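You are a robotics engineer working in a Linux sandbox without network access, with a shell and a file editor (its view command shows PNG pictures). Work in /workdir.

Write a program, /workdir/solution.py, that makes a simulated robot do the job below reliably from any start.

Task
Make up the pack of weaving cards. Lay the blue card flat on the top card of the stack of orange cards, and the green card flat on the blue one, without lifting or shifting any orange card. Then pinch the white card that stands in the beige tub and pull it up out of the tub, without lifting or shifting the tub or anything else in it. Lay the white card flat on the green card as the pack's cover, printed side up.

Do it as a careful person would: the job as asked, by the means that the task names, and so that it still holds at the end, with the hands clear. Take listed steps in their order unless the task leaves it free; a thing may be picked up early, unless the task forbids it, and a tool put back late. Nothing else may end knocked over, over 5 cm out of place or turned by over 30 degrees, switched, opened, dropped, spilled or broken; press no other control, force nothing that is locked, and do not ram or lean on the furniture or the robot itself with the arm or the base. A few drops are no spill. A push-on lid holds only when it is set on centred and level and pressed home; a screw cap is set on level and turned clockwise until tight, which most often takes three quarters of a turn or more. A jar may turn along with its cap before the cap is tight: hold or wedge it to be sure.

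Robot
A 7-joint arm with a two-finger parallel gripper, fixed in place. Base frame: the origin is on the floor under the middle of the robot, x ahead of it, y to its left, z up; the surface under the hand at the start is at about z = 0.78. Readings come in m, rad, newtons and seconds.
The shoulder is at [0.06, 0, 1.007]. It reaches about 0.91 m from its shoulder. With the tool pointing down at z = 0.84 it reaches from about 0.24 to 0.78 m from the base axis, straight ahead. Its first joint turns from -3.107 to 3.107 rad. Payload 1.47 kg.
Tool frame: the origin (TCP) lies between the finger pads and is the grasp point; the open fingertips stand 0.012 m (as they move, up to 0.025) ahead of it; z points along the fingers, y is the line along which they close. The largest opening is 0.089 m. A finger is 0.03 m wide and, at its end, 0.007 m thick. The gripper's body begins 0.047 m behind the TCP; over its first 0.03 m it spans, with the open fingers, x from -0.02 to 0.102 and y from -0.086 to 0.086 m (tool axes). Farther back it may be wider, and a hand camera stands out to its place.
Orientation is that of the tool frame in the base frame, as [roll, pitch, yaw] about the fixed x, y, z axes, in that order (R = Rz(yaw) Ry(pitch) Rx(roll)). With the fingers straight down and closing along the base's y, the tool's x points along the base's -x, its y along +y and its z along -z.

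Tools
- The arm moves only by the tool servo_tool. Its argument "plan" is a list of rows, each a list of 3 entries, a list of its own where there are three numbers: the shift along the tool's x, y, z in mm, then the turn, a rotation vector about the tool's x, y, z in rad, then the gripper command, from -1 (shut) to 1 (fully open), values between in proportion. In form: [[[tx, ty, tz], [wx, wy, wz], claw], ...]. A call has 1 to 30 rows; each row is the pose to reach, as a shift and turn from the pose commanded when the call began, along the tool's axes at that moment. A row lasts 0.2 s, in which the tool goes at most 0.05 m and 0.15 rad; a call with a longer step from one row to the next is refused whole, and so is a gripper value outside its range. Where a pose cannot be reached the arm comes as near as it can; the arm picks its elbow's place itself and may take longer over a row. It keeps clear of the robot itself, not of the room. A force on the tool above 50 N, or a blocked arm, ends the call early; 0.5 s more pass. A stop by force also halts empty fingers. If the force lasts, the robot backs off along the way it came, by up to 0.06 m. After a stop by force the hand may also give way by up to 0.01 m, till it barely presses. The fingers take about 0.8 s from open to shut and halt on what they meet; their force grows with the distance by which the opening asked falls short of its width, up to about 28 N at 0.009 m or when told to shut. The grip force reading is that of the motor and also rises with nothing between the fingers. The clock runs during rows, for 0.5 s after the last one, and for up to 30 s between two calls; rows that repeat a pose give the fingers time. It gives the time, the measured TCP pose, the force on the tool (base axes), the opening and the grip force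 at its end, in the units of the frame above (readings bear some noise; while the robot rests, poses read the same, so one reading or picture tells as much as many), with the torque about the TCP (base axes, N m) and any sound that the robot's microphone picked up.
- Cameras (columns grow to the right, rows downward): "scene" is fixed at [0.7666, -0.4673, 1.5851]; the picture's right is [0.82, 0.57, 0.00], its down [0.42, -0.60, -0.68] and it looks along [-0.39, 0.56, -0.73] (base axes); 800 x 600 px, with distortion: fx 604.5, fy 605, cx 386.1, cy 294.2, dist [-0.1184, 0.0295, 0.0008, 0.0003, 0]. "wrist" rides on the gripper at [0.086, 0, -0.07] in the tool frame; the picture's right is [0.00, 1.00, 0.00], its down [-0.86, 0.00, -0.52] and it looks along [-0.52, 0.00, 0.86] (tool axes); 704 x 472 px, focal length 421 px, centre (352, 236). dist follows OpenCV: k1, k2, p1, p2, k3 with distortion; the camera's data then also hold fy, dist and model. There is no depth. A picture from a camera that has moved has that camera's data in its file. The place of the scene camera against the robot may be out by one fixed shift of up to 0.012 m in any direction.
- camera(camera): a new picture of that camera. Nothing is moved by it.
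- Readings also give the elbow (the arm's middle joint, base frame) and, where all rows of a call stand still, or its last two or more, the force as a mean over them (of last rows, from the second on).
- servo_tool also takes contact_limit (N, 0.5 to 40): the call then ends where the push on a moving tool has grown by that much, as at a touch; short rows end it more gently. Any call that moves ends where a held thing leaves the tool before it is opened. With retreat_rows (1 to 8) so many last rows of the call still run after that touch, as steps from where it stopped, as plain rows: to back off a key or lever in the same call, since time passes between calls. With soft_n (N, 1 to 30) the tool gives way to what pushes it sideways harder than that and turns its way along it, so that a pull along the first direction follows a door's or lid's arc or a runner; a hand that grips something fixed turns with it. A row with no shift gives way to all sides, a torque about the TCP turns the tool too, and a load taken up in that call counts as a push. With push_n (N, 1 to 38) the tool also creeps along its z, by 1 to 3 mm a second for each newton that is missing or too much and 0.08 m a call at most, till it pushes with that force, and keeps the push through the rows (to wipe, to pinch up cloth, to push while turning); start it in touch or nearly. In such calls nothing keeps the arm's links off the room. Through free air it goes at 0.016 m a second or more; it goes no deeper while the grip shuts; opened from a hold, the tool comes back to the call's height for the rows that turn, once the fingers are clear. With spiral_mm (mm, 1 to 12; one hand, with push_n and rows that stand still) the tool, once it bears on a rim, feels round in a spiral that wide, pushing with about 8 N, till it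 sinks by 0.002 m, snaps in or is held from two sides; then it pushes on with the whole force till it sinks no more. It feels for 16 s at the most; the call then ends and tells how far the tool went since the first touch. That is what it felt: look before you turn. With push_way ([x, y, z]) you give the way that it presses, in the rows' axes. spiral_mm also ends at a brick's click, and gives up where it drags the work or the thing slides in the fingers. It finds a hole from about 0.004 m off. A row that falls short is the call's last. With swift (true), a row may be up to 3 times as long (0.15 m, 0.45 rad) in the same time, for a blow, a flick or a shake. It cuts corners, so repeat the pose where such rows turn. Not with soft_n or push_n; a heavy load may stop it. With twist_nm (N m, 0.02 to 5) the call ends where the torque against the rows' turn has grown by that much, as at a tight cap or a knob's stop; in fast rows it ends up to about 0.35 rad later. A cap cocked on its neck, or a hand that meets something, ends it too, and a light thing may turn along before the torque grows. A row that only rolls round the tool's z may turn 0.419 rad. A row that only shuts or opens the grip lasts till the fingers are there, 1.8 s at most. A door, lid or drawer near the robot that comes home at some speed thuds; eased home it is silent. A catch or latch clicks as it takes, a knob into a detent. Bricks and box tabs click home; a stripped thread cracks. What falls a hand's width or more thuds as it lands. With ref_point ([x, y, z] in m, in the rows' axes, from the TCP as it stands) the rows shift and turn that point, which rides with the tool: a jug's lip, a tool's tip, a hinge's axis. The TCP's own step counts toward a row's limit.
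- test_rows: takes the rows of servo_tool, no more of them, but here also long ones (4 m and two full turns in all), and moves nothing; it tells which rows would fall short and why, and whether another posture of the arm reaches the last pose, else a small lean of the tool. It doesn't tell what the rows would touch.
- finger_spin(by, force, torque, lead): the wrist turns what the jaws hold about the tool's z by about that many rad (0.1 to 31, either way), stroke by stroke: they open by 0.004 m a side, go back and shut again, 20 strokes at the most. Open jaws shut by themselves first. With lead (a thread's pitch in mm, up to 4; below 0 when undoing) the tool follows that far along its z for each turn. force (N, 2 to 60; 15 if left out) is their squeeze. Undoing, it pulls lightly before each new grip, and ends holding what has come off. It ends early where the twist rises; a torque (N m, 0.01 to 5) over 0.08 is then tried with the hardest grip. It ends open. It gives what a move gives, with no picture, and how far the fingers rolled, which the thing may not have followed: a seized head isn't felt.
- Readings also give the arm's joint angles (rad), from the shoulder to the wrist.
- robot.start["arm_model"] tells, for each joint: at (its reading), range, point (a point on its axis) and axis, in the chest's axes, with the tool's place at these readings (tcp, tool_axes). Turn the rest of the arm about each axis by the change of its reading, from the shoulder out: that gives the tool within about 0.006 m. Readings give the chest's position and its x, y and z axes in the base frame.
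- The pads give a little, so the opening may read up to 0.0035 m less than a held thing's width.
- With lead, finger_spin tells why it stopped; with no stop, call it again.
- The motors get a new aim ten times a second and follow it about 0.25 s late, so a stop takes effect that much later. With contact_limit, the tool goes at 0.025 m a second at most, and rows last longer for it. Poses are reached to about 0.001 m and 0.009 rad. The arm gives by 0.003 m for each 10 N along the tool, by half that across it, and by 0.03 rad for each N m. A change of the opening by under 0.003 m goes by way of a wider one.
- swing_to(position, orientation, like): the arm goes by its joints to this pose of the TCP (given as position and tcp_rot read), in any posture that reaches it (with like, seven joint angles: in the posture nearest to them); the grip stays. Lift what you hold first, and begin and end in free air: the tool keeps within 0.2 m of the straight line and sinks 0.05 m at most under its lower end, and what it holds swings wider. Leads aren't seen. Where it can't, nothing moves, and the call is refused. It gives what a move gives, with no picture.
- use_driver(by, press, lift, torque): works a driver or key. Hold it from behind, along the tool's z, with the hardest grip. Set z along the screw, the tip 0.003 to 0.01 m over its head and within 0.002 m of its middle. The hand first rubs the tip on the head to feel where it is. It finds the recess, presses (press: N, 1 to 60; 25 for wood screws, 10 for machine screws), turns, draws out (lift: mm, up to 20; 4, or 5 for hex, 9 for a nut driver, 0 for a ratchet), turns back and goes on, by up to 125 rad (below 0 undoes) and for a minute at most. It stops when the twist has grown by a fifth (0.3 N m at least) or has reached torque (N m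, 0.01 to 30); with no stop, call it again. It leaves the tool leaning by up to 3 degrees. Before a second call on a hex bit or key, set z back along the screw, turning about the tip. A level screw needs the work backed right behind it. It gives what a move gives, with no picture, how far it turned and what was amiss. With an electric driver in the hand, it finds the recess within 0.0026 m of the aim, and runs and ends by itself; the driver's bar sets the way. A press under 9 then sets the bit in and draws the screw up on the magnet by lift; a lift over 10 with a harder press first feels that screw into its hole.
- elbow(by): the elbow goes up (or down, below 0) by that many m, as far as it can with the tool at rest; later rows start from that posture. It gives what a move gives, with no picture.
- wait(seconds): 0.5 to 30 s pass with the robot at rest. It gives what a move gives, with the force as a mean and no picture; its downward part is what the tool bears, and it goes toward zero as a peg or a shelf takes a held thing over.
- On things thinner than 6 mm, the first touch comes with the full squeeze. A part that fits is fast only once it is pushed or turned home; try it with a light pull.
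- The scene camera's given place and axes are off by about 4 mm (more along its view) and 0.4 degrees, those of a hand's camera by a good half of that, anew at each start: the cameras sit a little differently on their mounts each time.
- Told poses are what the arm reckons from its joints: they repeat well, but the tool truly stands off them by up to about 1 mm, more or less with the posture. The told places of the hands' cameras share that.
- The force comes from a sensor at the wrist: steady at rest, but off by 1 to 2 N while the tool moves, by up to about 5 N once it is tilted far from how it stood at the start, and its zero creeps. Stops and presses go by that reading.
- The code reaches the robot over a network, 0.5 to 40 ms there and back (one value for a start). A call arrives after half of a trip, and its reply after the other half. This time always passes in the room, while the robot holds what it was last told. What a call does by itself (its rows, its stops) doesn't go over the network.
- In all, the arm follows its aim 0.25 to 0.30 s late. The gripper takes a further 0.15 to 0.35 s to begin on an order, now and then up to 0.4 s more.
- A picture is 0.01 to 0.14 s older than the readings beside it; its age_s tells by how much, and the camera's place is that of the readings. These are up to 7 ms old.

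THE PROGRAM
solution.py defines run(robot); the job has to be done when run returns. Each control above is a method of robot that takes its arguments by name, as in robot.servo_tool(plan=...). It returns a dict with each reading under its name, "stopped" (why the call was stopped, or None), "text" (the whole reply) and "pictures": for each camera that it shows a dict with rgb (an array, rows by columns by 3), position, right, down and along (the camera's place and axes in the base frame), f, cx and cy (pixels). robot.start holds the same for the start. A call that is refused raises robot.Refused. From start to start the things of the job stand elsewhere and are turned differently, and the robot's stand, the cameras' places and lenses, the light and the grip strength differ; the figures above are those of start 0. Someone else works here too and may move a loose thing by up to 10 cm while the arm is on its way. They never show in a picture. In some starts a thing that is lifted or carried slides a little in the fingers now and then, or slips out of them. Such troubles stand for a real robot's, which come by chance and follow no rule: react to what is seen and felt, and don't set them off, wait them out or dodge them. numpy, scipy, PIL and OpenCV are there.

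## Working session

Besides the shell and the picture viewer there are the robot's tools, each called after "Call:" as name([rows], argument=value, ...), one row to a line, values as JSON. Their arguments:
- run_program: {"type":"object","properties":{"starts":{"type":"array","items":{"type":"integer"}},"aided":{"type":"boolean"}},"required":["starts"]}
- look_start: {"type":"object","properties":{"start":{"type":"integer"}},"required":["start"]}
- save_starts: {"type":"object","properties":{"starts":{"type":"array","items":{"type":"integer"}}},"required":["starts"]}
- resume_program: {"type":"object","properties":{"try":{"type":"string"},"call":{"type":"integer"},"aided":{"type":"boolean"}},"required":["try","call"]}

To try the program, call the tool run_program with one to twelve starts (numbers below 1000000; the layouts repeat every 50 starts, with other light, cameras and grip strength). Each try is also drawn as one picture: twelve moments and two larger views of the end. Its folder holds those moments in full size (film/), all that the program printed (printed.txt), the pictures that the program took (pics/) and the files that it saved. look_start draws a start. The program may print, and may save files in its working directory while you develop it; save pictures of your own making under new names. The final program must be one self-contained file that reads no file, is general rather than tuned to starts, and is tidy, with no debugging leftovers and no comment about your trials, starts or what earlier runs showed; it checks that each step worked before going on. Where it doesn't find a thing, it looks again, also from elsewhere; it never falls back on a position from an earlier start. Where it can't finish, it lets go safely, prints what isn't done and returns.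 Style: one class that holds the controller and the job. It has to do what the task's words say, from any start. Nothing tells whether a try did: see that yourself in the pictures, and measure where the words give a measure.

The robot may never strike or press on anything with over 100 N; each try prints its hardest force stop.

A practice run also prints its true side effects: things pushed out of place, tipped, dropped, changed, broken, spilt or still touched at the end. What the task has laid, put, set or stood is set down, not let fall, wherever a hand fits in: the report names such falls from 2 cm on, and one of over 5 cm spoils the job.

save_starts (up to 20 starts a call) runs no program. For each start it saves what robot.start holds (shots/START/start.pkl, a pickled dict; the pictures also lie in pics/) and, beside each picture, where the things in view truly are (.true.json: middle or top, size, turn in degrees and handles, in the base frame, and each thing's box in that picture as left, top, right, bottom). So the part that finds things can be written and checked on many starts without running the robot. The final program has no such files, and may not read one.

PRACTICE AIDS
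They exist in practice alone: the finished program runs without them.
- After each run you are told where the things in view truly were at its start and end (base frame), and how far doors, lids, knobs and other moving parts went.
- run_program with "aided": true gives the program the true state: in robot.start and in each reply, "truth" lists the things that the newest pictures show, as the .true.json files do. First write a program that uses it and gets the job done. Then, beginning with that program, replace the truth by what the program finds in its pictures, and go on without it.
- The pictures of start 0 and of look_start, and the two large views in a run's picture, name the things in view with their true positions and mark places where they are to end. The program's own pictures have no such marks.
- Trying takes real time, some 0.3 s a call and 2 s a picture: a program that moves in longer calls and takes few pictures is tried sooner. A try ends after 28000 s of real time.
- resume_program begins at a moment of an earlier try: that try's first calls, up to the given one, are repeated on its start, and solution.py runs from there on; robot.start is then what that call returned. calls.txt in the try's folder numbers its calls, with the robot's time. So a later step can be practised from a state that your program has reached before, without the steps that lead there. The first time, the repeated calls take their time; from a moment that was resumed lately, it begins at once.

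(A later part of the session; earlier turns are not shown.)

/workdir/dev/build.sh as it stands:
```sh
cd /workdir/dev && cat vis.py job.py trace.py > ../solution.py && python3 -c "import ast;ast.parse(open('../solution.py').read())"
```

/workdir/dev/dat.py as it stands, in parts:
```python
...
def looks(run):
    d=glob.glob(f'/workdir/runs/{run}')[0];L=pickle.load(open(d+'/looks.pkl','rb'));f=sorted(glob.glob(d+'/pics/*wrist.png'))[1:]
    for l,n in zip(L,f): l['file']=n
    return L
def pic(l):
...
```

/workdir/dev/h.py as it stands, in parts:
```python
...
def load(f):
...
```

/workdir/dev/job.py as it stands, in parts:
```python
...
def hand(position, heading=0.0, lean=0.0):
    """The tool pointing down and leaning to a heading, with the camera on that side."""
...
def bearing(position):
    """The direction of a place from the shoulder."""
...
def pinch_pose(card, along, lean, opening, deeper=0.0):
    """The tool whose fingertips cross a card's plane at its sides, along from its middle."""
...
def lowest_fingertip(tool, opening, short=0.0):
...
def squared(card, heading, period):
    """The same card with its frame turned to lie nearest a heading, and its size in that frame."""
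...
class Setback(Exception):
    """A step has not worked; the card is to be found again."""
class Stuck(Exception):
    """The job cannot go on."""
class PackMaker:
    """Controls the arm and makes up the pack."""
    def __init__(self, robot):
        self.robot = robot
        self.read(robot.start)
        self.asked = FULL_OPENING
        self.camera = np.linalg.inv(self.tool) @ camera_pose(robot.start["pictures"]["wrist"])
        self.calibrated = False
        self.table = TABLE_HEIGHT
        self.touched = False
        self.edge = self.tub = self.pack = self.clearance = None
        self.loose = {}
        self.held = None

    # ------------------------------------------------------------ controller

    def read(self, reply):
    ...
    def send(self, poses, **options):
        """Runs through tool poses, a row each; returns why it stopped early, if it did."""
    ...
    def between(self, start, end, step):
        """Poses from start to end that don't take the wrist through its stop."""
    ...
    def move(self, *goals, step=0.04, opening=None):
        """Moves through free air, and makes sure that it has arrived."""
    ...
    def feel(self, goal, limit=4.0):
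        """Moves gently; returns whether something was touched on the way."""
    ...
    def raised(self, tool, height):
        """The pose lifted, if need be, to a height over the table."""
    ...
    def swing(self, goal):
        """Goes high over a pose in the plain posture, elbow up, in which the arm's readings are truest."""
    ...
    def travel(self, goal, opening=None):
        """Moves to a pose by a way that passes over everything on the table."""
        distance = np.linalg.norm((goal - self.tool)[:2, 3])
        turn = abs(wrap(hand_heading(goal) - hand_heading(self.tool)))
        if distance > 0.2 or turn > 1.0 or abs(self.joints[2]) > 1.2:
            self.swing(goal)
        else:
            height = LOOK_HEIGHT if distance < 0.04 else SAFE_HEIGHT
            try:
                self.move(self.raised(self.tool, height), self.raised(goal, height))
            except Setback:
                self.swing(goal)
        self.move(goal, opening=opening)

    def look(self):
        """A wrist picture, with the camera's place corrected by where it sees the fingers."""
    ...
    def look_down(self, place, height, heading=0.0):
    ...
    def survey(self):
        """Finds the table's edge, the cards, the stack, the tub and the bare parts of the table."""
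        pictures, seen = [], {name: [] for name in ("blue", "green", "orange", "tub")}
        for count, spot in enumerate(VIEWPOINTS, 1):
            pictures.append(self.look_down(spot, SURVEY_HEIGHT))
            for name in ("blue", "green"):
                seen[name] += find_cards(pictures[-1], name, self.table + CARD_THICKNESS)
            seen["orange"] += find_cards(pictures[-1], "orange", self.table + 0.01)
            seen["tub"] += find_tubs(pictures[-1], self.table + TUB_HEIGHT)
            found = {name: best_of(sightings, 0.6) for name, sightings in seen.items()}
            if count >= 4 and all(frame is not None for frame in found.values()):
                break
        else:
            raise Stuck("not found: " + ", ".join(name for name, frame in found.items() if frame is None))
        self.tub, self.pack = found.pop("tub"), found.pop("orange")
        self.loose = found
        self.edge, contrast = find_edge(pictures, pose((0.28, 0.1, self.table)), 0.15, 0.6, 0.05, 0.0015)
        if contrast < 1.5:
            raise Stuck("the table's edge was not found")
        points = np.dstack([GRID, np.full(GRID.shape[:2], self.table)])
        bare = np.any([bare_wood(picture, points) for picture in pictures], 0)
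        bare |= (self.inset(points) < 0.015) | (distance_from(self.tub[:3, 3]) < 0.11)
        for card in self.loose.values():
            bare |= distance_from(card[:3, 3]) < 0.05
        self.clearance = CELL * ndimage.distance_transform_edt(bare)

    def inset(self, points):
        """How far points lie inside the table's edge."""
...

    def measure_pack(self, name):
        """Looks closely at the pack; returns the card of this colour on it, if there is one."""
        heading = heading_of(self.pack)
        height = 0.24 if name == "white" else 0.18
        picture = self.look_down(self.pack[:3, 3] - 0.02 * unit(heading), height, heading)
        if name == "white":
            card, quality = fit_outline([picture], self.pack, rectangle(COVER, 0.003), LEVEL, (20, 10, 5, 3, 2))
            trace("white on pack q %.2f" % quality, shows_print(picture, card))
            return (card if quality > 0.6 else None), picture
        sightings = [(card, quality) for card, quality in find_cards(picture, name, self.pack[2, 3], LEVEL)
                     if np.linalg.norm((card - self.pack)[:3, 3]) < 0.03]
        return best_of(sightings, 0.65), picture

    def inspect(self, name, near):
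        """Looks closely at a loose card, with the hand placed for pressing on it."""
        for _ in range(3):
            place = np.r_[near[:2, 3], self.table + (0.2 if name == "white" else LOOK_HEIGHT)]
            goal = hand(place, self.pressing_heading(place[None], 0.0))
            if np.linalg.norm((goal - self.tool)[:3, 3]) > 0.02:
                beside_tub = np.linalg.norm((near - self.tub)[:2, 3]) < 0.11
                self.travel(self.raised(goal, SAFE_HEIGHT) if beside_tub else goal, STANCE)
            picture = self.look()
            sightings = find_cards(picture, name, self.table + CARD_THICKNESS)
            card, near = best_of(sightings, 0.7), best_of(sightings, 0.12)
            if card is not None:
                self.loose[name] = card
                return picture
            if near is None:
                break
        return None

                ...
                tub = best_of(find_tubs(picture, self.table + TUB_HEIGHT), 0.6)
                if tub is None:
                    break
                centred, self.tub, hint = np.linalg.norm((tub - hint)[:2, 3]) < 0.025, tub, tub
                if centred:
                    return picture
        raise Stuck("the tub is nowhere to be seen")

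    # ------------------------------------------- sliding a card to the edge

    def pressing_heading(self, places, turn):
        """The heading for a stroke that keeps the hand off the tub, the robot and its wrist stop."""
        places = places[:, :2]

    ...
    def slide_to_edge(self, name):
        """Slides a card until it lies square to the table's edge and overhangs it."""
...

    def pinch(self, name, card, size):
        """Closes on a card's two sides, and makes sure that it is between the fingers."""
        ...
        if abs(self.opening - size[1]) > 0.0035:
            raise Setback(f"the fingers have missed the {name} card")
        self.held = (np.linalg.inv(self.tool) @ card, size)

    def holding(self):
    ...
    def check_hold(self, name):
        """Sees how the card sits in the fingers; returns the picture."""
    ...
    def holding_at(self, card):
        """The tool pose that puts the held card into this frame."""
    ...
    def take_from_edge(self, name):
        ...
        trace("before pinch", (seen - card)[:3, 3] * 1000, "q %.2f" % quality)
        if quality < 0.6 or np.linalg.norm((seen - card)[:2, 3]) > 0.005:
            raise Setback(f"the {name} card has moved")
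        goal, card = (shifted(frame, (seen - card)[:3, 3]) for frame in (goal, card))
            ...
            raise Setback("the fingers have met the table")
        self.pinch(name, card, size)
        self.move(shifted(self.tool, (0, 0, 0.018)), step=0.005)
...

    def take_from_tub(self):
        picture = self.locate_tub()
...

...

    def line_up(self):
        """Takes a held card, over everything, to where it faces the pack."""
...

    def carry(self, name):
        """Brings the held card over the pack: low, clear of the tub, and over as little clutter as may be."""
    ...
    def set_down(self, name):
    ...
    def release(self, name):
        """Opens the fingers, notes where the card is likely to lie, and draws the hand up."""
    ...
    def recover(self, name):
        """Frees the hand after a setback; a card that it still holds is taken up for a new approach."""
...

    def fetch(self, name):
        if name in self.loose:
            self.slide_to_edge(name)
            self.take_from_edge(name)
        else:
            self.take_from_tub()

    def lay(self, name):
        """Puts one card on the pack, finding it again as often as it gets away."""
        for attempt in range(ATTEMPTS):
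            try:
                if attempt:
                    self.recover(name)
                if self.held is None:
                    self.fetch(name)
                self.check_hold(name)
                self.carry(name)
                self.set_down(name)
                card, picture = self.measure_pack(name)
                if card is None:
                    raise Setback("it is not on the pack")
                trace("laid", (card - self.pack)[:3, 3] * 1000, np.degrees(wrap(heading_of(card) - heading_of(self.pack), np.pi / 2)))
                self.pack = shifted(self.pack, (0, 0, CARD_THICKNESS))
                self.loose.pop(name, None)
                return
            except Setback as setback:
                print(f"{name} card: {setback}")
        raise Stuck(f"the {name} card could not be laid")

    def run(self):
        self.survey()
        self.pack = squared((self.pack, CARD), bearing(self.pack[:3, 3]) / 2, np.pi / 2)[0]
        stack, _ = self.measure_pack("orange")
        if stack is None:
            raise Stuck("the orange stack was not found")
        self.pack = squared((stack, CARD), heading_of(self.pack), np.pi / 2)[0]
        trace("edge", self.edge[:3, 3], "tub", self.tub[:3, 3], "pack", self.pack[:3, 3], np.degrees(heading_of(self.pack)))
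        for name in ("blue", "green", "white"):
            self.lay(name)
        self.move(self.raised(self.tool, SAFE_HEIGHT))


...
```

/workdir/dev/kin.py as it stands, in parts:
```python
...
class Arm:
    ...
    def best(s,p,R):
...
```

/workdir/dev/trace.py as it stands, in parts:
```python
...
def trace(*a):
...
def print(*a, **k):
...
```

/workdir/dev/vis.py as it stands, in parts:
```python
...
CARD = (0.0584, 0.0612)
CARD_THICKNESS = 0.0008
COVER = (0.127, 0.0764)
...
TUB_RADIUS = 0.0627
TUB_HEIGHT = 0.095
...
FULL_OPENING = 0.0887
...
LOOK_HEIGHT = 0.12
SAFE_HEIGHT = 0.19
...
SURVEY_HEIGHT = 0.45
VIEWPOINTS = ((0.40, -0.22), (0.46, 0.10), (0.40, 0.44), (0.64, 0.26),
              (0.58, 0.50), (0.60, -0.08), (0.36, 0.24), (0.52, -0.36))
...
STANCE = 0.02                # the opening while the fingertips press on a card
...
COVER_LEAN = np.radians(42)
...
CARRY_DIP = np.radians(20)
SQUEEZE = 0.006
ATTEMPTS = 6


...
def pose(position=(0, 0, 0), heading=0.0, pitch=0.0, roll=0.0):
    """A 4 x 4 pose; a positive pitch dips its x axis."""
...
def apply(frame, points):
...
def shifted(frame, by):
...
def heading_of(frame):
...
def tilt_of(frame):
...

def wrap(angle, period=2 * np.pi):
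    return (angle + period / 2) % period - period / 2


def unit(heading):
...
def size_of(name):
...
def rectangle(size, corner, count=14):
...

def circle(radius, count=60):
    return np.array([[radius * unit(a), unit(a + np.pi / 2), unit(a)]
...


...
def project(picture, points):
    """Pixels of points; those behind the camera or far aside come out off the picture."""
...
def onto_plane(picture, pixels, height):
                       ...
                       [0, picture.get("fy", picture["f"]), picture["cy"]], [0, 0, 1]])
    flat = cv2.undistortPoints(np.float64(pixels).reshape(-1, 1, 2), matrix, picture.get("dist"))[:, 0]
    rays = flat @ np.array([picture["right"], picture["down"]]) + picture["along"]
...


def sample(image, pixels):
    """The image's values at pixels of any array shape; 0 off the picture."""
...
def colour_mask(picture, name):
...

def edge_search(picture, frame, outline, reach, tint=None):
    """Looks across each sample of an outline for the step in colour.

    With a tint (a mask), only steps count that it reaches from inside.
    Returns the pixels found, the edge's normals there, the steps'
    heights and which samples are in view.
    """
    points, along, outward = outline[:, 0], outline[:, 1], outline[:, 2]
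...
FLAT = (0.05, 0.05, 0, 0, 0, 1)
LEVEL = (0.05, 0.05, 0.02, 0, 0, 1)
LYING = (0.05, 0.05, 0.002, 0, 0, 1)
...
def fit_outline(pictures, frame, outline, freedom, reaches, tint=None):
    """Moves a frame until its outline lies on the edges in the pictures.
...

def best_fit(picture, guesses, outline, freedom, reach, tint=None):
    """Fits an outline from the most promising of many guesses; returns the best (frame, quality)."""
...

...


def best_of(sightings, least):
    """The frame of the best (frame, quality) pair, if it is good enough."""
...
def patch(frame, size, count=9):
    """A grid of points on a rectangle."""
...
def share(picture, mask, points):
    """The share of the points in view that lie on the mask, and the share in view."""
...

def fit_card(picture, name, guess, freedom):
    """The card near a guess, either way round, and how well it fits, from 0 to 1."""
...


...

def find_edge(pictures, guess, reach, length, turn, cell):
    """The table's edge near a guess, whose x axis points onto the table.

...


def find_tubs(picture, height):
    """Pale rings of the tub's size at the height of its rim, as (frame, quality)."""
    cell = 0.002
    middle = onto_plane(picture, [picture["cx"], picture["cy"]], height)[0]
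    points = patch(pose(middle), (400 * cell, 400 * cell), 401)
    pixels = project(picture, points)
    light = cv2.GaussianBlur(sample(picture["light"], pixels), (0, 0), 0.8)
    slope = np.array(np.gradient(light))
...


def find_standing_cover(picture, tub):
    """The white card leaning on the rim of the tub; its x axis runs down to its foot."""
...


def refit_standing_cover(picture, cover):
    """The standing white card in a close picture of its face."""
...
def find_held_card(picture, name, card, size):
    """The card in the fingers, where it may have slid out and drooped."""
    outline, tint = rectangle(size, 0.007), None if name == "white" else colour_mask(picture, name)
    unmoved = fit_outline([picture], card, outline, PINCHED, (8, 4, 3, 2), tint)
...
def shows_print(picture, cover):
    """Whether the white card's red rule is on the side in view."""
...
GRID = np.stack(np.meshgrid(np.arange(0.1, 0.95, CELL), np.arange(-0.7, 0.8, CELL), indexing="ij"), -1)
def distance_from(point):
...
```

```bash
cd /workdir/dev; python3 - <<'E'
v=open('vis.py').read(); j=open('job.py').read()
def rep(s,a,b):
    assert s.count(a)==1,(s.count(a),a)
    return s.replace(a,b)
a=v.index('def find_tubs(');b=v.index('def find_standing_cover(')
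v=v[:a]+'''def find_tubs(picture, height):
    """Pale rings of the tub's size at the height of its rim, as (frame, quality)."""
    return [fit_outline([picture], guess, circle(TUB_RADIUS), FLAT, (5, 3, 2))
            for guess in pale_shapes(picture, height, circle(TUB_RADIUS, 120), [0])]


'''+v[b:]
a=v.index('def fit_card(');b=v.index('def find_edge(')
v=v[:a]+'''def pale_shapes(picture, height, outline, headings):
    """The frames at a height where edges round something pale follow an outline best."""
    cell = 0.002
    middle = onto_plane(picture, [picture["cx"], picture["cy"]], height)[0]
    points = patch(pose(middle), (400 * cell, 400 * cell), 401)
    pixels = project(picture, points)
    slope = np.array(np.gradient(cv2.GaussianBlur(sample(picture["light"], pixels), (0, 0), 0.8)))
    slope /= np.linalg.norm(slope, axis=0) + 2
    pale = np.float32(sample(colour_mask(picture, "white"), pixels))
    scores = []
    for heading in headings:
        rim, _, outward = np.moveaxis(apply(pose(heading=heading), outline), 1, 0)
        cells = np.int32(np.round(rim[:, :2] / cell)) + 40
        body = cv2.fillConvexPoly(np.zeros((81, 81)), cv2.convexHull(cells[:, ::-1].copy()), 1)
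        edges = 0
        for i, j in np.ndindex(2, 2):
            kernel = np.zeros_like(body)
            np.add.at(kernel, tuple(cells.T), outward[:, i] * outward[:, j] / len(outline))
            edges += cv2.filter2D(slope[i] * slope[j], -1, cv2.GaussianBlur(kernel, (0, 0), 0.6))
        scores.append(edges * cv2.filter2D(pale, -1, body / body.sum()))
    score, turn = np.max(scores, 0), np.argmax(scores, 0)
    peaks = np.argwhere((score == ndimage.maximum_filter(score, 21)) & (score > max(0.1, 0.6 * score.max())))
    return [pose(points[i, j], headings[turn[i, j]]) for i, j in peaks]


def coloured_patches(picture, name, height):
    """The frames at a height of the patches that have a small card's colour and about its size."""
    mask = cv2.morphologyEx(colour_mask(picture, name), cv2.MORPH_OPEN, np.ones((5, 5), np.uint8))
    for contour in cv2.findContours(mask, cv2.RETR_EXTERNAL, cv2.CHAIN_APPROX_NONE)[0]:
        rim = np.float32(onto_plane(picture, contour, height)[:, :2] * 1000)
        middle, sides, angle = cv2.minAreaRect(rim)
        if 0.2 < cv2.contourArea(rim) / 1e6 / np.prod(CARD) < 1.6 and max(sides) / 1000 < 1.4 * max(CARD):
            yield pose((middle[0] / 1000, middle[1] / 1000, height), np.radians(angle))


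def fit_card(picture, name, guess, freedom):
    """The card near a guess, either way round, and how well it fits, from 0 to 1."""
    size, mask = size_of(name), colour_mask(picture, name)
    turns = (0,) if name == "white" else (0, np.pi / 2)
    reach = np.clip(0.006 * picture["f"] / np.linalg.norm(guess[:3, 3] - picture["position"]), 6, 20)
    fits = [fit_outline([picture], guess @ pose(heading=turn), rectangle(size, 0.007), freedom,
                        (reach, reach / 2, 3, 2), mask if name in ("blue", "green") else None) for turn in turns]
    frame, quality = max(fits, key=lambda fit: fit[1])
    if freedom == LYING:
        ray = frame[:3, 3] - picture["position"]
        frame = shifted(frame, ray * (guess - frame)[2, 3] / ray[2])
    inside, in_view = share(picture, mask, patch(frame, np.subtract(size, 0.012)))
    return frame, quality * inside * min(1.0, in_view / 0.75)


def find_cards(picture, name, height, freedom=LYING):
    """All that may be this card lying at a height, as (frame, quality)."""
    if name == "white":
        guesses = pale_shapes(picture, height, rectangle(COVER, 0.003, 30), np.radians(np.arange(0, 180, 4)))
    else:
        guesses = coloured_patches(picture, name, height)
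    return [fit_card(picture, name, guess, freedom) for guess in guesses]


'''+v[b:]
open('vis.py','w').write(v)
E
cat > t_wp.py <<'E'
from dat import *
import vis_021,os
for d in sorted(glob.glob('/workdir/runs/021*')+glob.glob('/workdir/runs/01[78]*')):
    run=d.split('/')[-1]
    if not os.path.exists(d+'/looks.pkl'): continue
    L=looks(run);l=L[-1];p=pic(l);t=time.time()
    S=find_cards(p,'white',l['pack'][2,3],LEVEL);t=time.time()-t
    out=[(np.round((f-l['pack'])[:3,3]*1000,0),round(q,2),round(share(p,colour_mask(p,'white'),patch(f,(0.11,0.06)))[0],2),bool(shows_print(p,f))) for f,q in S if q>0.3]
    tb=[]
    for l in L[:4]:
        p=pic(l);a=find_tubs(p,0.875);b=vis_021.find_tubs(p,0.875)
        tb.append('%.2f/%.2f'%(max([q for f,q in a],default=0),max([q for f,q in b],default=0)))
    print(run[-11:],'%.1f'%t,len(S),str(out).replace('array','').replace('np.float64',''),*tb)
E
python3 t_wp.py
```

```text
017_start1 2.9 5 [] 0.45/0.45 0.55/0.55 0.80/0.80 0.73/0.73
017_start19 2.8 2 [(([-0., -0.,  0.]), (0.7), (0.72), True)] 0.84/0.66 0.43/0.43 0.35/0.35 0.56/0.56
017_start2 2.6 1 [(([ 0.,  0., -0.]), (0.88), (0.89), True)] 0.82/0.82 0.55/0.55 0.43/0.43 0.35/0.53
017_start38 2.6 1 [(([ 0., -1.,  1.]), (1.0), (1.0), True)] 0.57/0.57 0.92/0.92 0.33/0.33 0.53/0.53
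017_start5 2.6 1 [(([ 0., -0.,  1.]), (1.0), (1.0), True)] 0.87/0.87 0.65/0.86 0.45/0.45 0.55/0.57
017_start8 2.7 1 [(([ 2.,  1., -1.]), (1.0), (1.0), True)] 0.61/0.61 0.92/0.92 0.90/0.90 0.50/0.50
018_start1 2.6 1 [(([0., 0., 1.]), (1.0), (1.0), True)] 0.39/0.45 0.55/0.55 0.78/0.78 0.67/0.67
018_start10 2.6 1 [(([ 0., -1.,  0.]), (1.0), (1.0), True)] 0.47/0.48 0.83/0.83 0.42/0.40 0.60/0.57
018_start11 2.5 2 [(([ 0., -1.,  1.]), (1.0), (1.0), True), (([39.,  3.,  1.]), (0.52), (0.84), True)] 0.85/0.88 0.58/0.58 0.56/0.56 0.55/0.55
018_start12 2.7 2 [(([-37.,  -1.,  -3.]), (0.46), (0.99), False), (([1., 2., 1.]), (1.0), (1.0), True)] 0.87/0.87 0.78/0.78 0.42/0.42 0.52/0.55
018_start14 2.8 7 [(([-67.,  33.,  -1.]), (0.5), (0.77), False), (([-65.,  74.,  -1.]), (0.59), (0.83), False), (([ -5.,  -2., -11.]), (0.54), (0.99), True), (([ 44.,   4., -11.]), (0.32), (0.68), True)] 0.49/0.52 0.77/0.77 0.46/0.46 0.50/0.50
018_start15 2.7 2 [(([ 3., -1.,  1.]), (1.0), (1.0), True), (([40.,  3.,  0.]), (0.44), (0.84), True)] 0.44/0.46 0.73/0.73 0.83/0.83 0.54/0.54
018_start16 2.5 1 [(([ 1., -0.,  2.]), (0.98), (0.98), True)] 0.57/0.57 0.62/0.62 0.60/0.50 0.53/0.58
018_start17 2.4 1 [(([10.,  2.,  1.]), (1.0), (1.0), True)] 0.57/0.57 0.52/0.52 0.47/0.47 0.57/0.57
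018_start18 2.2 1 [(([1., 0., 1.]), (1.0), (1.0), True)] 0.82/0.82 0.41/0.41 0.33/0.33 0.59/0.59
018_start9 2.6 3 [(([-88.,  -0.,  -4.]), (0.42), (0.74), False), (([-36.,  -1.,  -0.]), (0.44), (0.98), False), (([-4., -1., -7.]), (0.61), (1.0), True)] 0.55/0.55 0.78/0.78 0.00/0.00 0.65/0.65
021_start14 2.4 1 [(([-0., -0., -0.]), (1.0), (1.0), True)] 0.50/0.50 0.78/0.76 0.49/0.49 0.50/0.50
021_start20 2.5 2 [(([-38.,  -1.,  -0.]), (0.38), (0.74), False), (([0., 1., 1.]), (0.7), (0.67), True)] 0.63/0.63 0.93/0.93 0.39/0.39 0.57/0.57
021_start21 2.4 1 [(([-1.,  0.,  1.]), (1.0), (1.0), True)] 0.52/0.47 0.71/0.71 0.35/0.35 0.44/0.44
021_start22 2.3 1 [(([ 1., -0.,  1.]), (0.73), (0.75), True)] 0.75/0.75 0.80/0.80 0.42/0.42 0.43/0.43
021_start23 4.3 43 [(([-435., -640.,   -1.]), (0.45), (0.85), False), (([-412., -666.,   -9.]), (0.37), (0.8), False), (([-399., -719.,    7.]), (0.57), (0.94), False), (([-327., -714.,  -11.]), (0.46), (0.99), False), (([-324., -765.,  -10.]), (0.51), (0.95), False), (([-277., -918.,   -4.]), (0.63), (1.0), False), (([-265., -689.,    5.]), (0.48), (0.99), False), (([-253., -951.,  -14.]), (0.61), (1.0), False), (([-243., -890.,    1.]), (0.62), (1.0), False), (([-241., -864.,    2.]), (0.61), (0.86), False), (([-237., -703.,   16.]), (0.58), (0.99), False), (([-221., -777.,   -1.]), (0.65), (1.0), False), (([-218., -920.,   -7.]), (0.57), (1.0), False), (([-209., -952.,  -15.]), (0.7), (1.0), False), (([-198., -730.,    7.]), (0.55), (1.0), False), (([-191., -772.,    1.]), (0.52), (1.0), False), (([-180., -905.,   12.]), (0.63), (1.0), False), (([-161., -768.,  -20.]), (0.58), (1.0), False), (([-146., -670.,   -5.]), (0.43), (0.96), False), (([-143., -730.,   -9.]), (0.43), (0.72), False), (([-138., -927.,  -16.]), (0.57), (1.0), False), (([-116.,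 -758.,   -3.]), (0.54), (0.73), False), (([ -81., -559.,   17.]), (0.41), (0.85), False), (([ -82., -522.,   22.]), (0.41), (0.85), False), (([ -74., -932.,    1.]), (0.52), (1.0), False), (([ -69., -726.,   -1.]), (0.44), (0.69), False), (([ -47., -958.,   -0.]), (0.46), (1.0), False), (([ -44., -874.,  -14.]), (0.43), (0.93), False), (([ -52., -817.,   15.]), (0.54), (0.9), False), (([ -50., -793.,    8.]), (0.57), (0.96), False), (([ -46., -584.,  -21.]), (0.48), (0.95), False), (([ -54., -492.,   11.]), (0.44), (0.98), False), (([ -44., -728.,   -0.]), (0.52), (0.86), False), (([ -45., -686.,    1.]), (0.6), (0.95), False), (([ -38., -661.,  -15.]), (0.53), (0.8), False), (([ -18., -936.,   -7.]), (0.42), (0.99), False), (([ -22., -847.,    4.]), (0.58), (1.0), False), (([ -20., -796.,    2.]), (0.52), (1.0), False), (([ -16., -754.,   -8.]), (0.56), (0.99), False), (([ -21., -719.,    6.]), (0.56), (0.93), False), (([ -19., -686.,   -2.]), (0.67), (0.88), False), (([ -11., -559.,    0.]), (0.35), (1.0), False), (([ -16., -513.,    0.]), (0.4), (1.0), False)] 0.58/0.58 0.82/0.82 0.51/0.51 0.56/0.56
021_start24 2.4 1 [(([1., 0., 1.]), (1.0), (1.0), True)] 0.85/0.85 0.40/0.35 0.39/0.39 0.55/0.50
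021_start25 2.5 1 [(([-0.,  1.,  0.]), (0.89), (0.9), True)] 0.60/0.77 0.64/0.64 0.49/0.49 0.44/0.42
021_start9 2.5 2 [(([-38.,  -2.,  -5.]), (0.46), (0.98), False), (([-0.,  0., -1.]), (1.0), (1.0), True)] 0.55/0.55 0.80/0.80 0.43/0.43 0.43/0.55
```

```bash
cd /workdir/dev; cat > t_tub.py <<'E'
from dat import *
import os,json
from multiprocessing import Pool
def one(d):
    run=d.split('/')[-1];s=run.split('start')[1]
    j=json.load(open(glob.glob(f'/workdir/shots/{s}/**/*scene*.true.json',recursive=True)[0]));th=j if isinstance(j,list) else j.get('things',j)
    c=[x['centre'] for x in th if 'tub' in x['name']]
    if not c: return run+' no truth'
    c=np.array(c[0][:2]);L=looks(run);T=[];F=[]
    for l in L[:4]:
        p=pic(l)
        for f,q in find_tubs(p,0.875):
            e=np.linalg.norm(f[:2,3]-c)
            (T if e<0.012 else F).append((round(float(q),2),int(e*1000)))
    return '%s %s true %s false %s'%(run[-11:],c,sorted(T)[::-1][:3],sorted(F)[::-1][:2])
seen={}
for d in sorted(glob.glob('/workdir/runs/0[12]*')):
    if os.path.exists(d+'/looks.pkl') and os.path.exists(d+'/trace.txt') and ' edge ' in open(d+'/trace.txt').read()[:60]: seen[d.split('start')[1]]=d
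with Pool(4) as P: print('\n'.join(P.map(one,list(seen.values()))))
E
nproc; OMP_NUM_THREADS=1 python3 t_tub.py
```

```text
2
014_start0 [ 0.4  -0.14] true [(0.93, 2), (0.87, 3)] false [(0.45, 521), (0.43, 465)]
018_start1 [0.45 0.25] true [(0.78, 1), (0.67, 2), (0.55, 1)] false [(0.48, 353), (0.47, 227)]
017_start2 [ 0.48 -0.12] true [(0.82, 2), (0.55, 1)] false [(0.43, 485), (0.35, 432)]
015_start3 [0.44 0.06] true [(0.8, 0), (0.79, 3)] false [(0.62, 422), (0.55, 441)]
015_start4 [0.57 0.09] true [(0.62, 2)] false [(0.64, 78), (0.49, 59)]
017_start5 [ 0.37 -0.03] true [(0.87, 3), (0.65, 1)] false [(0.55, 434), (0.5, 483)]
015_start6 [0.54 0.15] true [(0.88, 1), (0.73, 1), (0.63, 3)] false [(0.56, 481), (0.51, 524)]
015_start7 [ 0.44 -0.16] true [(0.88, 1), (0.8, 2)] false [(0.46, 29), (0.43, 536)]
017_start19 [ 0.28 -0.13] true [(0.84, 2)] false [(0.56, 579), (0.5, 557)]
017_start38 [0.32 0.06] true [(0.92, 2), (0.3, 3)] false [(0.57, 448), (0.53, 541)]
017_start8 [0.45 0.13] true [(0.92, 2), (0.9, 2)] false [(0.61, 603), (0.51, 198)]
019_start10 [0.42 0.13] true [(0.82, 2)] false [(0.57, 364), (0.55, 506)]
018_start11 [ 0.39 -0.09] true [(0.85, 0)] false [(0.58, 60), (0.56, 444)]
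019_start12 [0.42 0.08] true [(0.83, 1), (0.8, 3)] false [(0.56, 42), (0.52, 454)]
021_start14 [ 0.62 -0.13] true [(0.78, 0)] false [(0.5, 449), (0.5, 441)]
018_start15 [0.45 0.22] true [(0.83, 0), (0.73, 0)] false [(0.54, 350), (0.51, 350)]
018_start16 [0.36 0.1 ] true [(0.62, 0)] false [(0.6, 236), (0.57, 559)]
018_start17 [ 0.33 -0.06] true [(0.57, 2)] false [(0.57, 469), (0.56, 424)]
019_start18 [ 0.42 -0.2 ] true [(0.82, 1)] false [(0.61, 451), (0.52, 428)]
021_start9 [ 0.52 -0.09] true [(0.8, 2), (0.55, 5)] false [(0.43, 465), (0.43, 359)]
021_start20 [ 0.55 -0.  ] true [(0.93, 1), (0.63, 2), (0.57, 1)] false [(0.53, 342), (0.39, 419)]
021_start21 [0.27 0.1 ] true [(0.71, 4)] false [(0.52, 523), (0.47, 541)]
021_start22 [ 0.51 -0.12] true [(0.8, 3), (0.75, 1)] false [(0.43, 506), (0.42, 494)]
021_start23 [ 0.49 -0.  ] true [(0.82, 1), (0.58, 2)] false [(0.56, 469), (0.55, 393)]
021_start24 [ 0.35 -0.22] true [(0.85, 1)] false [(0.55, 637), (0.5, 692)]
021_start25 [ 0.44 -0.07] true [(0.64, 0), (0.6, 1)] false [(0.49, 412), (0.44, 381)]
```

```bash
cd /workdir/dev; cat > t_tub.py <<'E'
from dat import *
import os,json,vis,inspect
from multiprocessing import Pool
src=inspect.getsource(vis.pale_shapes).replace("[pose(points[i, j], headings[turn[i, j]]) for","[(pose(points[i, j], headings[turn[i, j]]),score[i,j]) for").replace("max(0.1, 0.6 * score.max())","0.08")
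exec(src)
def one(d):
    run=d.split('/')[-1];s=run.split('start')[1]
    j=json.load(open(glob.glob(f'/workdir/shots/{s}/**/*scene*.true.json',recursive=True)[0]));th=j if isinstance(j,list) else j.get('things',j)
    c=np.array([x['centre'] for x in th if 'tub' in x['name']][0][:2]);L=looks(run);R=[]
    for k,l in enumerate(L[:4]):
        p=pic(l)
        for g,sc in sorted(pale_shapes(p,0.875,circle(TUB_RADIUS,120),[0]),key=lambda a:-a[1])[:4]:
            f,q=fit_outline([p],g,circle(TUB_RADIUS),FLAT,(5,3,2))
            f2,q2=fit_outline([p],g,circle(TUB_RADIUS),(0.05,0.05,0.005,0,0,0),(5,3,2))
            *_,step,seen=edge_search(p,f2,circle(TUB_RADIUS),2)
            e=np.linalg.norm(f[:2,3]-c)
            cq=find_standing_cover(p,f)[1] if sc>0.2 else 0
            R.append((int(s),k,e*1000,sc,q,q2,f2[2,3]*1000-875,np.median(step[seen]) if seen.any() else 0,seen.mean(),cq))
    return R
seen={}
for d in sorted(glob.glob('/workdir/runs/0[12]*')):
    if os.path.exists(d+'/looks.pkl') and os.path.exists(d+'/trace.txt') and ' edge ' in open(d+'/trace.txt').read()[:60]: seen[d.split('start')[1]]=d
with Pool(2) as P: R=np.array(sum(P.map(one,list(seen.values())),[]))
np.save('data/tub.npy',R)
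print('start look err score q q2 dz step seen coverq')
for s in np.unique(R[:,0]):
    r=R[R[:,0]==s];t=r[r[:,2]<12];f=r[r[:,2]>=12]
    print(t[np.argmax(t[:,3])],f[np.argmax(f[:,3])][2:])
E
OMP_NUM_THREADS=1 timeout 570 python3 t_tub.py
```

```text
start look err score q q2 dz step seen coverq
[  0.     0.     2.02   0.67   0.93   0.93  -0.05 145.88   1.     1.  ] [418.55   0.28   0.39   0.4   -0.36  11.53   0.9    0.84]
[ 1.    2.    1.12  0.6   0.78  0.77  0.08 92.83  1.    0.89] [200.48   0.25   0.38   0.45  -1.71   9.75   1.     0.82]
[  2.     0.     2.11   0.66   0.82   0.85   1.54 141.11   1.     1.  ] [432.82   0.26   0.35   0.38  -6.04  14.31   1.     0.84]
[  3.     1.     0.86   0.61   0.8    0.8   -0.9  155.2    1.     0.98] [258.43   0.26   0.37   0.42   0.59  13.02   0.88   0.74]
[  4.     1.     2.96   0.44   0.62   0.53  -5.18 157.23   1.     1.  ] [382.78   0.31   0.28   0.36  -2.84  11.54   0.78   0.55]
[  5.     0.     3.24   0.42   0.87   0.87  -6.33 151.17   0.77   0.88] [378.61   0.25   0.38   0.35   2.57   9.89   0.85   0.75]
[  6.     1.     1.15   0.67   0.88   0.88   0.17 168.98   1.     0.95] [408.96   0.25   0.36   0.36  -2.48   7.7    0.78   0.52]
[  7.     0.     1.81   0.63   0.88   0.87   1.1  185.23   1.     0.98] [508.58   0.26   0.43   0.42   0.48  18.07   1.     0.86]
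[  8.     1.     2.3    0.72   0.92   0.92   0.06 151.96   1.     1.  ] [241.18   0.26   0.35   0.45  -2.99  24.61   1.     0.77]
[  9.     1.     2.93   0.65   0.8    0.75  -4.42 129.11   1.     1.  ] [447.4    0.25   0.4    0.37  -5.56  21.55   1.     0.75]
[ 10.     1.     2.26   0.5    0.82   0.82   1.02 127.44   1.     1.  ] [236.54   0.25   0.35   0.4    2.56   8.13   0.88   0.71]
[ 11.     0.     0.89   0.64   0.85   0.87  -0.26 130.59   0.88   0.98] [379.76   0.33   0.57   0.58  -1.06  14.18   0.75   0.73]
[ 12.     1.     3.29   0.59   0.8    0.53  -5.11 115.02   1.     1.  ] [343.71   0.26   0.42   0.43  -0.7   26.04   1.     0.84]
[ 14.     1.     0.78   0.49   0.78   0.76  -6.74 128.2    0.62   0.74] [390.48   0.26   0.42   0.43  -1.22   9.56   1.     0.84]
[ 15.     1.     0.78   0.71   0.73   0.85   1.91 146.41   0.92   0.98] [673.18   0.39   0.44   0.44  -0.17  11.55   0.87   0.61]
[ 16.     1.     1.     0.58   0.62   0.72  -8.92 148.33   1.     0.98] [291.01   0.26   0.41   0.36   0.72  10.     0.88   0.68]
[ 17.     0.     2.18   0.29   0.57   0.53  -1.71 184.61   0.67   0.76] [424.13   0.41   0.56   0.48   0.37  12.28   0.87   0.57]
[ 18.     0.     1.86   0.59   0.82   0.82   0.04 165.3    1.     1.  ] [468.32   0.26   0.45   0.38   0.79  11.32   0.87   0.79]
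[ 19.     0.     2.04   0.45   0.84   0.91  -6.68 146.08   0.73   0.98] [498.27   0.26   0.32   0.32   0.9   10.96   0.88   0.52]
[ 20.     0.     2.7    0.63   0.63   0.67  -6.77 158.07   0.82   0.82] [312.72   0.24   0.37   0.35   0.6    9.43   1.     0.84]
[ 21.     1.     4.84   0.15   0.71   0.76   3.5  113.48   0.55   0.  ] [359.1    0.26   0.35   0.37  -0.27   7.16   0.85   0.59]
[ 22.     1.     3.05   0.7    0.8    0.78  -3.33 137.29   1.     1.  ] [450.7    0.27   0.23   0.4   -4.89  22.28   1.     0.8 ]
[ 23.     1.     1.68   0.67   0.82   0.88   0.82 119.58   1.     0.96] [453.13   0.38   0.56   0.48  -4.7   15.35   0.77   0.68]
[ 24.     0.     1.06   0.61   0.85   0.85   0.51 120.29   1.     0.95] [554.74   0.26   0.31   0.33   0.66  11.76   0.85   0.76]
[ 25.     0.     1.05   0.54   0.6    0.67  -6.98 126.69   1.     1.  ] [414.5    0.26   0.42   0.42   0.09  13.32   1.     0.64]
[ 38.     1.     2.5    0.63   0.92   0.92   1.55 163.55   0.82   0.81] [351.5    0.27   0.33   0.35   1.16  11.59   0.85   0.73]
```

```bash
cd /workdir/dev; python3 - <<'E'
v=open('vis.py').read(); j=open('job.py').read()
def rep(s,a,b):
    assert s.count(a)==1,(s.count(a),a)
    return s.replace(a,b)
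v=rep(v,'''    return [fit_outline([picture], guess, circle(TUB_RADIUS), FLAT, (5, 3, 2))
            for guess in pale_shapes(picture, height, circle(TUB_RADIUS, 120), [0])]
''','''    rim = circle(TUB_RADIUS)
    fits = [fit_outline([picture], guess, rim, FLAT, (5, 3, 2)) for guess in pale_shapes(picture, height, rim, [0])]
    return [(frame, quality * boldness(picture, frame, rim)) for frame, quality in fits]
''')
v=rep(v,'def circle(radius, count=60):','def circle(radius, count=120):')
v=rep(v,'''def best_fit(picture''','''def boldness(picture, frame, outline):
    """1 where an outline lies on edges much stronger than the grain of wood, less otherwise."""
    *_, step, seen = edge_search(picture, frame, outline, 2)
    return min(1.0, np.median(step[seen]) / 50) if seen.any() else 0.0


def best_fit(picture''')
v=rep(v,'''    peaks = np.argwhere((score == ndimage.maximum_filter(score, 21)) & (score > max(0.1, 0.6 * score.max())))
    return [pose(points[i, j], headings[turn[i, j]]) for i, j in peaks]
''','''    peaks = np.argwhere((score == ndimage.maximum_filter(score, 21)) & (score > 0.1))
    peaks = sorted(peaks, key=lambda peak: -score[tuple(peak)])[:6]
    return [pose(points[i, j], headings[turn[i, j]]) for i, j in peaks]
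''')
a=v.index('def fit_card(');b=v.index('def find_cards(')
v=v[:a]+'''def fit_card(picture, name, guess, freedom):
    """The card near a guess, either way round, and how well it fits, from 0 to 1."""
    size, tint = size_of(name), tint_of(picture, name)
    outline = rectangle(size, 0.007)
    reach = np.clip(0.006 * picture["f"] / np.linalg.norm(guess[:3, 3] - picture["position"]), 6, 20)
    fits = [fit_outline([picture], guess @ pose(heading=turn), outline, freedom, (reach, reach / 2, 3, 2), tint)
            for turn in ((0,) if name == "white" else (0, np.pi / 2))]
    frame, quality = max(fits, key=lambda fit: fit[1])
    filled, in_view = share(picture, colour_mask(picture, name), patch(frame, np.subtract(size, 0.012)))
    quality *= min(1.0, in_view / 0.75) * (boldness(picture, frame, outline) if name == "white" else filled)
    if freedom == LYING:
        ray = frame[:3, 3] - picture["position"]
        frame = shifted(frame, ray * (guess - frame)[2, 3] / ray[2])
    return frame, quality


'''+v[b:]
v=rep(v,'''def edge_search(''','''def tint_of(picture, name):
    """The mask of a card whose colour nothing beside it has, else None."""
    return colour_mask(picture, name) if name in ("blue", "green") else None


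def edge_search(''')
v=rep(v,'''rectangle(size, 0.007), None if name == "white" else colour_mask(picture, name)''','''rectangle(size, 0.007), tint_of(picture, name)''')
v=rep(v,'''    With a tint (a mask), only steps count that it reaches from inside.
    Returns the pixels found, the edge's normals there, the steps'
    heights and which samples are in view.
''','''    Given the mask of the thing's own colour, it takes the first step on the
    way out of that colour. Returns the pixels found, the edge's normals
    there, the steps' heights and which samples are in view.
''')
open('vis.py','w').write(v)
E
cat > t_tub.py <<'E'
from dat import *
import os,json
from multiprocessing import Pool
def one(d):
    run=d.split('/')[-1];s=run.split('start')[1]
    j=json.load(open(glob.glob(f'/workdir/shots/{s}/**/*scene*.true.json',recursive=True)[0]));th=j if isinstance(j,list) else j.get('things',j)
    c=np.array([x['centre'] for x in th if 'tub' in x['name']][0][:2]);L=looks(run);T=[0];F=[0]
    for l in L[:4]:
        p=pic(l)
        for f,q in find_tubs(p,0.875): (T if np.linalg.norm(f[:2,3]-c)<0.012 else F).append(q)
    l=L[-1];p=pic(l)
    S=sorted([(round(float(q),2),int(np.linalg.norm((f-l['pack'])[:3,3]*1000))) for f,q in find_cards(p,'white',l['pack'][2,3],LEVEL)])[::-1][:2]
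    return '%s %.2f/%.2f %s'%(s,max(T),max(F),S)
seen={}
for d in sorted(glob.glob('/workdir/runs/0[12]*')):
    if os.path.exists(d+'/looks.pkl') and os.path.exists(d+'/trace.txt') and ' edge ' in open(d+'/trace.txt').read()[:60]: seen[d.split('start')[1]]=d
with Pool(2) as P: print(' | '.join(P.map(one,list(seen.values()))))
E
OMP_NUM_THREADS=1 timeout 570 python3 t_tub.py
```

```text
0 0.94/0.30 [(0.23, 486), (0.2, 431)] | 1 0.79/0.14 [(1.0, 1), (0.78, 97)] | 2 0.84/0.47 [(1.0, 0), (0.78, 97)] | 3 0.81/0.28 [(1.0, 1), (0.82, 97)] | 4 0.94/0.30 [(1.0, 1), (0.78, 97)] | 5 0.87/0.24 [(1.0, 0), (0.76, 97)] | 6 0.88/0.45 [(1.0, 0), (0.8, 97)] | 7 0.88/0.40 [(1.0, 2), (0.8, 99)] | 19 0.82/0.17 [(1.0, 0), (0.76, 97)] | 38 0.90/0.27 [(1.0, 1), (0.76, 97)] | 8 0.91/0.29 [(1.0, 2), (0.78, 97)] | 10 0.92/0.19 [(0.52, 531), (0.14, 496)] | 11 0.79/0.18 [(1.0, 1), (0.78, 97)] | 12 0.82/0.31 [(0.62, 501), (0.5, 531)] | 14 0.78/0.24 [(1.0, 0), (0.54, 89)] | 15 0.81/0.17 [(1.0, 2), (0.78, 97)] | 16 0.61/0.29 [(1.0, 1), (0.76, 96)] | 17 0.63/0.17 [(1.0, 10), (0.9, 97)] | 18 0.80/0.28 [(0.62, 501), (0.52, 531)] | 9 0.76/0.26 [(1.0, 0), (0.52, 89)] | 20 0.93/0.28 [(1.0, 1), (0.78, 97)] | 21 0.75/0.12 [(1.0, 1), (0.78, 97)] | 22 0.78/0.36 [(1.0, 1), (0.52, 97)] | 23 0.82/0.25 [(0.47, 586), (0.33, 686)] | 24 0.85/0.23 [(1.0, 1), (0.76, 97)] | 25 0.67/0.20 [(1.0, 0), (0.57, 42)]
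```

```bash
cd /workdir/dev; python3 - <<'E'
v=open('vis.py').read(); j=open('job.py').read()
def rep(s,a,b):
    assert s.count(a)==1,(s.count(a),a)
    return s.replace(a,b)
def cut(s,a,b,new):
    i=s.index(a);k=s.index(b,i);return s[:i]+new+s[k:]

v=rep(v,'''def wrap(angle''','''def apart(frame, other):
    """The distance of two frames, seen from above."""
    return np.linalg.norm((frame - other)[:2, 3])


def wrap(angle''')
v=rep(v,'SQUEEZE = 0.006\n','SQUEEZE = 0.006\nGREATEST_OFFSET = 0.012      # of a laid card from the pack\'s middle\n')

j=rep(j,'''        self.held = None

    # ---''','''        self.held = None
        self.to_lay = ["blue", "green", "white"]

    # ---''')
j=rep(j,"distance = np.linalg.norm((goal - self.tool)[:2, 3])","distance = apart(goal, self.tool)")
j=rep(j,"found = {name: best_of(sightings, 0.6) for","found = {name: best_of(sightings, 0.6) for")
j=cut(j,'    def measure_pack(','    # ------------------------------------------- sliding','''    def room_at(self, frame):
        """How far a place lies from all that stood on the table at the survey."""
        return self.clearance.flat[np.argmin(distance_from(frame[:3, 3]))]

    def on_pack(self, name):
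        """Looks closely at the pack; returns the card of this colour on top of it, if it shows its face."""
        heading = heading_of(self.pack)
        picture = self.look_down(self.pack[:3, 3] - 0.02 * unit(heading), 0.24 if name == "white" else 0.18, heading)
        sightings = [(card, quality) for card, quality in find_cards(picture, name, self.pack[2, 3], LEVEL)
                     if apart(card, self.pack) < 0.035 and abs((card - self.pack)[2, 3]) < 0.006
                     and (name != "white" or shows_print(picture, card))]
        trace("on pack", name, [((c - self.pack)[:3, 3] * 1000, round(float(q), 2)) for c, q in sightings])
        return best_of(sightings, 0.8 if name == "white" else 0.65)

    def loose_cards(self, picture, name):
        """All that may be this card on the table; other pale things have been there from the start."""
        return [(card, quality) for card, quality in find_cards(picture, name, self.table + CARD_THICKNESS)
                if name != "white" or (self.room_at(card) > 0.02 and quality > 0.45)]

    def inspect(self, name, near):
        """Looks closely at a loose card, with the hand placed for pressing on it."""
        for least in (0.7, 0.7, 0.55):
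            place = np.r_[near[:2, 3], self.table + (0.2 if name == "white" else LOOK_HEIGHT)]
            goal = hand(place, self.pressing_heading(place[None], 0.0))
            if np.linalg.norm((goal - self.tool)[:3, 3]) > 0.02:
                self.travel(self.raised(goal, SAFE_HEIGHT) if apart(near, self.tub) < 0.11 else goal, STANCE)
            picture = self.look()
            sightings = self.loose_cards(picture, name)
            card, near = best_of(sightings, least), best_of(sightings, 0.12)
            if card is not None:
                self.loose[name] = card
                return picture
            if near is None:
                break
        return None

    def locate(self, name):
        """Finds a loose card where it was last seen, or else anywhere on the table."""
        last = self.loose[name]
        for spot in [None, np.clip(last[:2, 3], (0.38, -0.4), (0.68, 0.55)), *VIEWPOINTS]:
            hint = last if spot is None else best_of(self.loose_cards(self.look_down(spot, SURVEY_HEIGHT), name), 0.4)
            picture = None if hint is None else self.inspect(name, hint)
            if picture is not None:
                return picture
        raise Setback("it is nowhere to be seen")

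    def locate_tub(self):
        """Finds the tub where it was last seen, or else anywhere; returns a picture from over it."""
        for spot in [None, self.tub[:2, 3], *VIEWPOINTS]:
            hint = self.tub if spot is None else best_of(
                find_tubs(self.look_down(spot, SURVEY_HEIGHT), self.table + TUB_HEIGHT), 0.5)
            for _ in range(2 if hint is not None else 0):
                picture = self.look_down(hint[:3, 3], 0.32)
                tub = best_of(find_tubs(picture, self.table + TUB_HEIGHT), 0.5)
                trace("tub", [round(float(q), 2) for _, q in find_tubs(picture, self.table + TUB_HEIGHT)])
                if tub is None:
                    break
                centred, self.tub, hint = apart(tub, hint) < 0.025, tub, tub
                if centred:
                    return picture
        raise Setback("the tub is nowhere to be seen")

''')
j=rep(j,"np.linalg.norm((seen - card)[:2, 3]) > 0.005:\n            raise Setback(f\"the {name} card has moved\")","apart(seen, card) > 0.005:\n            raise Setback(\"it has moved\")")
j=rep(j,'''    def pinch(self, name, card, size):''','''    def pinch(self, card, size):''')
j=rep(j,'''raise Setback(f"the fingers have missed the {name} card")''','''raise Setback("the fingers have missed it")''')
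j=rep(j,"self.pinch(name, card, size)","self.pinch(card, size)")
j=cut(j,'    def take_from_tub(','    def line_up(','''    def tub_grasp(self, cover):
        """The deepest pinch on the standing white card that stays over the rim, and whether it does."""
        for depth in np.arange(0.024, 0.006, -0.001):
            goal = pinch_pose(cover, depth - COVER[0] / 2, COVER_LEAN, COVER[1])
            if lowest_fingertip(goal, COVER[1]) > self.table + TUB_HEIGHT + 0.0025:
                return goal, True
        return goal, False

    def hover_over_tub(self):
        """Brings the open fingers over the white card in the tub; returns that card, if it is there."""
        picture = self.locate_tub()
        cover, quality = find_standing_cover(picture, self.tub)
        trace("cover", cover[:3, 3], np.degrees([heading_of(cover), tilt_of(cover)]), "q %.2f" % quality, shows_print(picture, cover))
        if quality < 0.6:
            return None
        goal, _ = self.tub_grasp(cover)
        self.swing(goal)
        for _ in range(3):
            self.travel(shifted(goal, (0, 0, 0.045)), FULL_OPENING)
            picture = self.look()
            cover, quality = refit_standing_cover(picture, cover)
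            trace("cover close", cover[:3, 3], "q %.2f" % quality, np.degrees(tilt_of(cover)), shows_print(picture, cover))
            if quality < 0.75 or not shows_print(picture, cover):
                return None
            aimed, (goal, _) = goal, self.tub_grasp(cover)
            if np.linalg.norm((goal - aimed)[:3, 3]) < 0.005:
                break
        return cover

    def take_from_tub(self, cover):
        goal, over_rim = self.tub_grasp(cover)
        if not over_rim:
            raise Setback("too little of it stands over the rim")
        self.move(shifted(goal, (0, 0, 0.025)))
        if self.feel(goal, 3.0):
            raise Setback("the fingers have met the tub")
        self.pinch(cover, COVER)
        self.move(shifted(self.tool, (0, 0, 0.02)), step=0.005)
        self.move(shifted(self.tool, (0, 0, 0.095)), step=0.015)
        self.check_hold("white")
        self.line_up()

''')
j=j[:j.index('    def fetch(')]+'''    def fetch(self, name):
        cover = self.hover_over_tub() if name == "white" else None
        if cover is not None:
            self.take_from_tub(cover)
        elif name in self.loose:
            self.slide_to_edge(name)
            self.take_from_edge(name)
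        else:
            raise Setback("it is not to be seen in the tub")

    def is_laid(self, name):
        """Whether the card, if it was let go near the pack, is seen to lie on it."""
        if self.held is not None or name not in self.loose or apart(self.loose[name], self.pack) > 0.12:
            return False
        card = self.on_pack(name)
        if card is not None:
            trace("laid", (card - self.pack)[:3, 3] * 1000, np.degrees(wrap(heading_of(card) - heading_of(self.pack), np.pi / 2)))
        if card is not None and apart(card, self.pack) > GREATEST_OFFSET:
            raise Stuck(f"the {name} card lies off the pack's middle")
        return card is not None

    def lay(self, name):
        """Puts one card on the pack, finding it again as often as it gets away."""
        for attempt in range(ATTEMPTS):
            try:
                if attempt:
                    self.recover(name)
                if self.is_laid(name):
                    return
                if self.held is None:
                    self.fetch(name)
                self.check_hold(name)
                self.carry(name)
                self.set_down(name)
                if self.is_laid(name):
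                    return
                raise Setback("it is not to be seen on the pack")
            except Setback as setback:
                print(f"The {name} card: {setback}.")
        raise Stuck(f"the {name} card could not be laid")

    # ------------------------------------------------------------------ the job

    def measure_stack(self):
        """Takes the top orange card's place from close by, with its x axis pointing away from the robot."""
        self.pack = squared((self.pack, CARD), bearing(self.pack[:3, 3]) / 2, np.pi / 2)[0]
        for _ in range(3):
            top = self.on_pack("orange")
            if top is not None:
                self.pack = squared((top, CARD), heading_of(self.pack), np.pi / 2)[0]
                return
            self.survey()
        raise Stuck("the orange stack is not to be seen from close by")

    def make_up(self):
        self.survey()
        self.measure_stack()
        trace("edge", self.edge[:3, 3], "tub", self.tub[:3, 3], "pack", self.pack[:3, 3], np.degrees(heading_of(self.pack)))
        while self.to_lay:
            self.lay(self.to_lay[0])
            del self.loose[self.to_lay.pop(0)]
            self.pack = shifted(self.pack, (0, 0, CARD_THICKNESS))

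    def withdraw(self):
        """Puts a card that it still holds down on the barest part of the table, and raises the hand."""
        if self.holding():
            points = np.dstack([GRID, np.full(GRID.shape[:2], self.table)])
            room = np.minimum.reduce([self.clearance, self.inset(points), distance_from(self.tub[:3, 3]) - 0.15,
                                      0.7 - distance_from(np.zeros(2)), distance_from(np.zeros(2)) - 0.35])
            goal = self.holding_at(pose(points[np.unravel_index(np.argmax(room), room.shape)]))
            self.travel(shifted(goal, (0, 0, 0.04)))
            self.feel(goal)
        if self.held is not None:
            self.release(self.to_lay[0])
        self.send(self.between(self.tool, self.raised(self.tool, SAFE_HEIGHT), 0.03))

    def run(self):
        for stage in (self.make_up, self.withdraw):
            try:
                stage()
            except (Stuck, Setback, self.robot.Refused) as reason:
                print(f"Stopped: {reason}.")
        if self.to_lay:
            print(f"Not done: the pack lacks the {', the '.join(self.to_lay)} card.")
        else:
            print("The pack is made up: blue, green and the white cover.")


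def run(robot):
    PackMaker(robot).run()
'''
j=rep(j,'''        self.pack = squared((self.pack, CARD), bearing(self.pack[:3, 3]) / 2, np.pi / 2)[0]
        for _ in range(3):
''','''        for _ in range(3):
            self.pack = squared((self.pack, CARD), bearing(self.pack[:3, 3]) / 2, np.pi / 2)[0]
''')
open('vis.py','w').write(v);open('job.py','w').write(j)
E
sh build.sh; python3 -m pyflakes ../solution.py
```

```text
python3.13: No module named pyflakes
```

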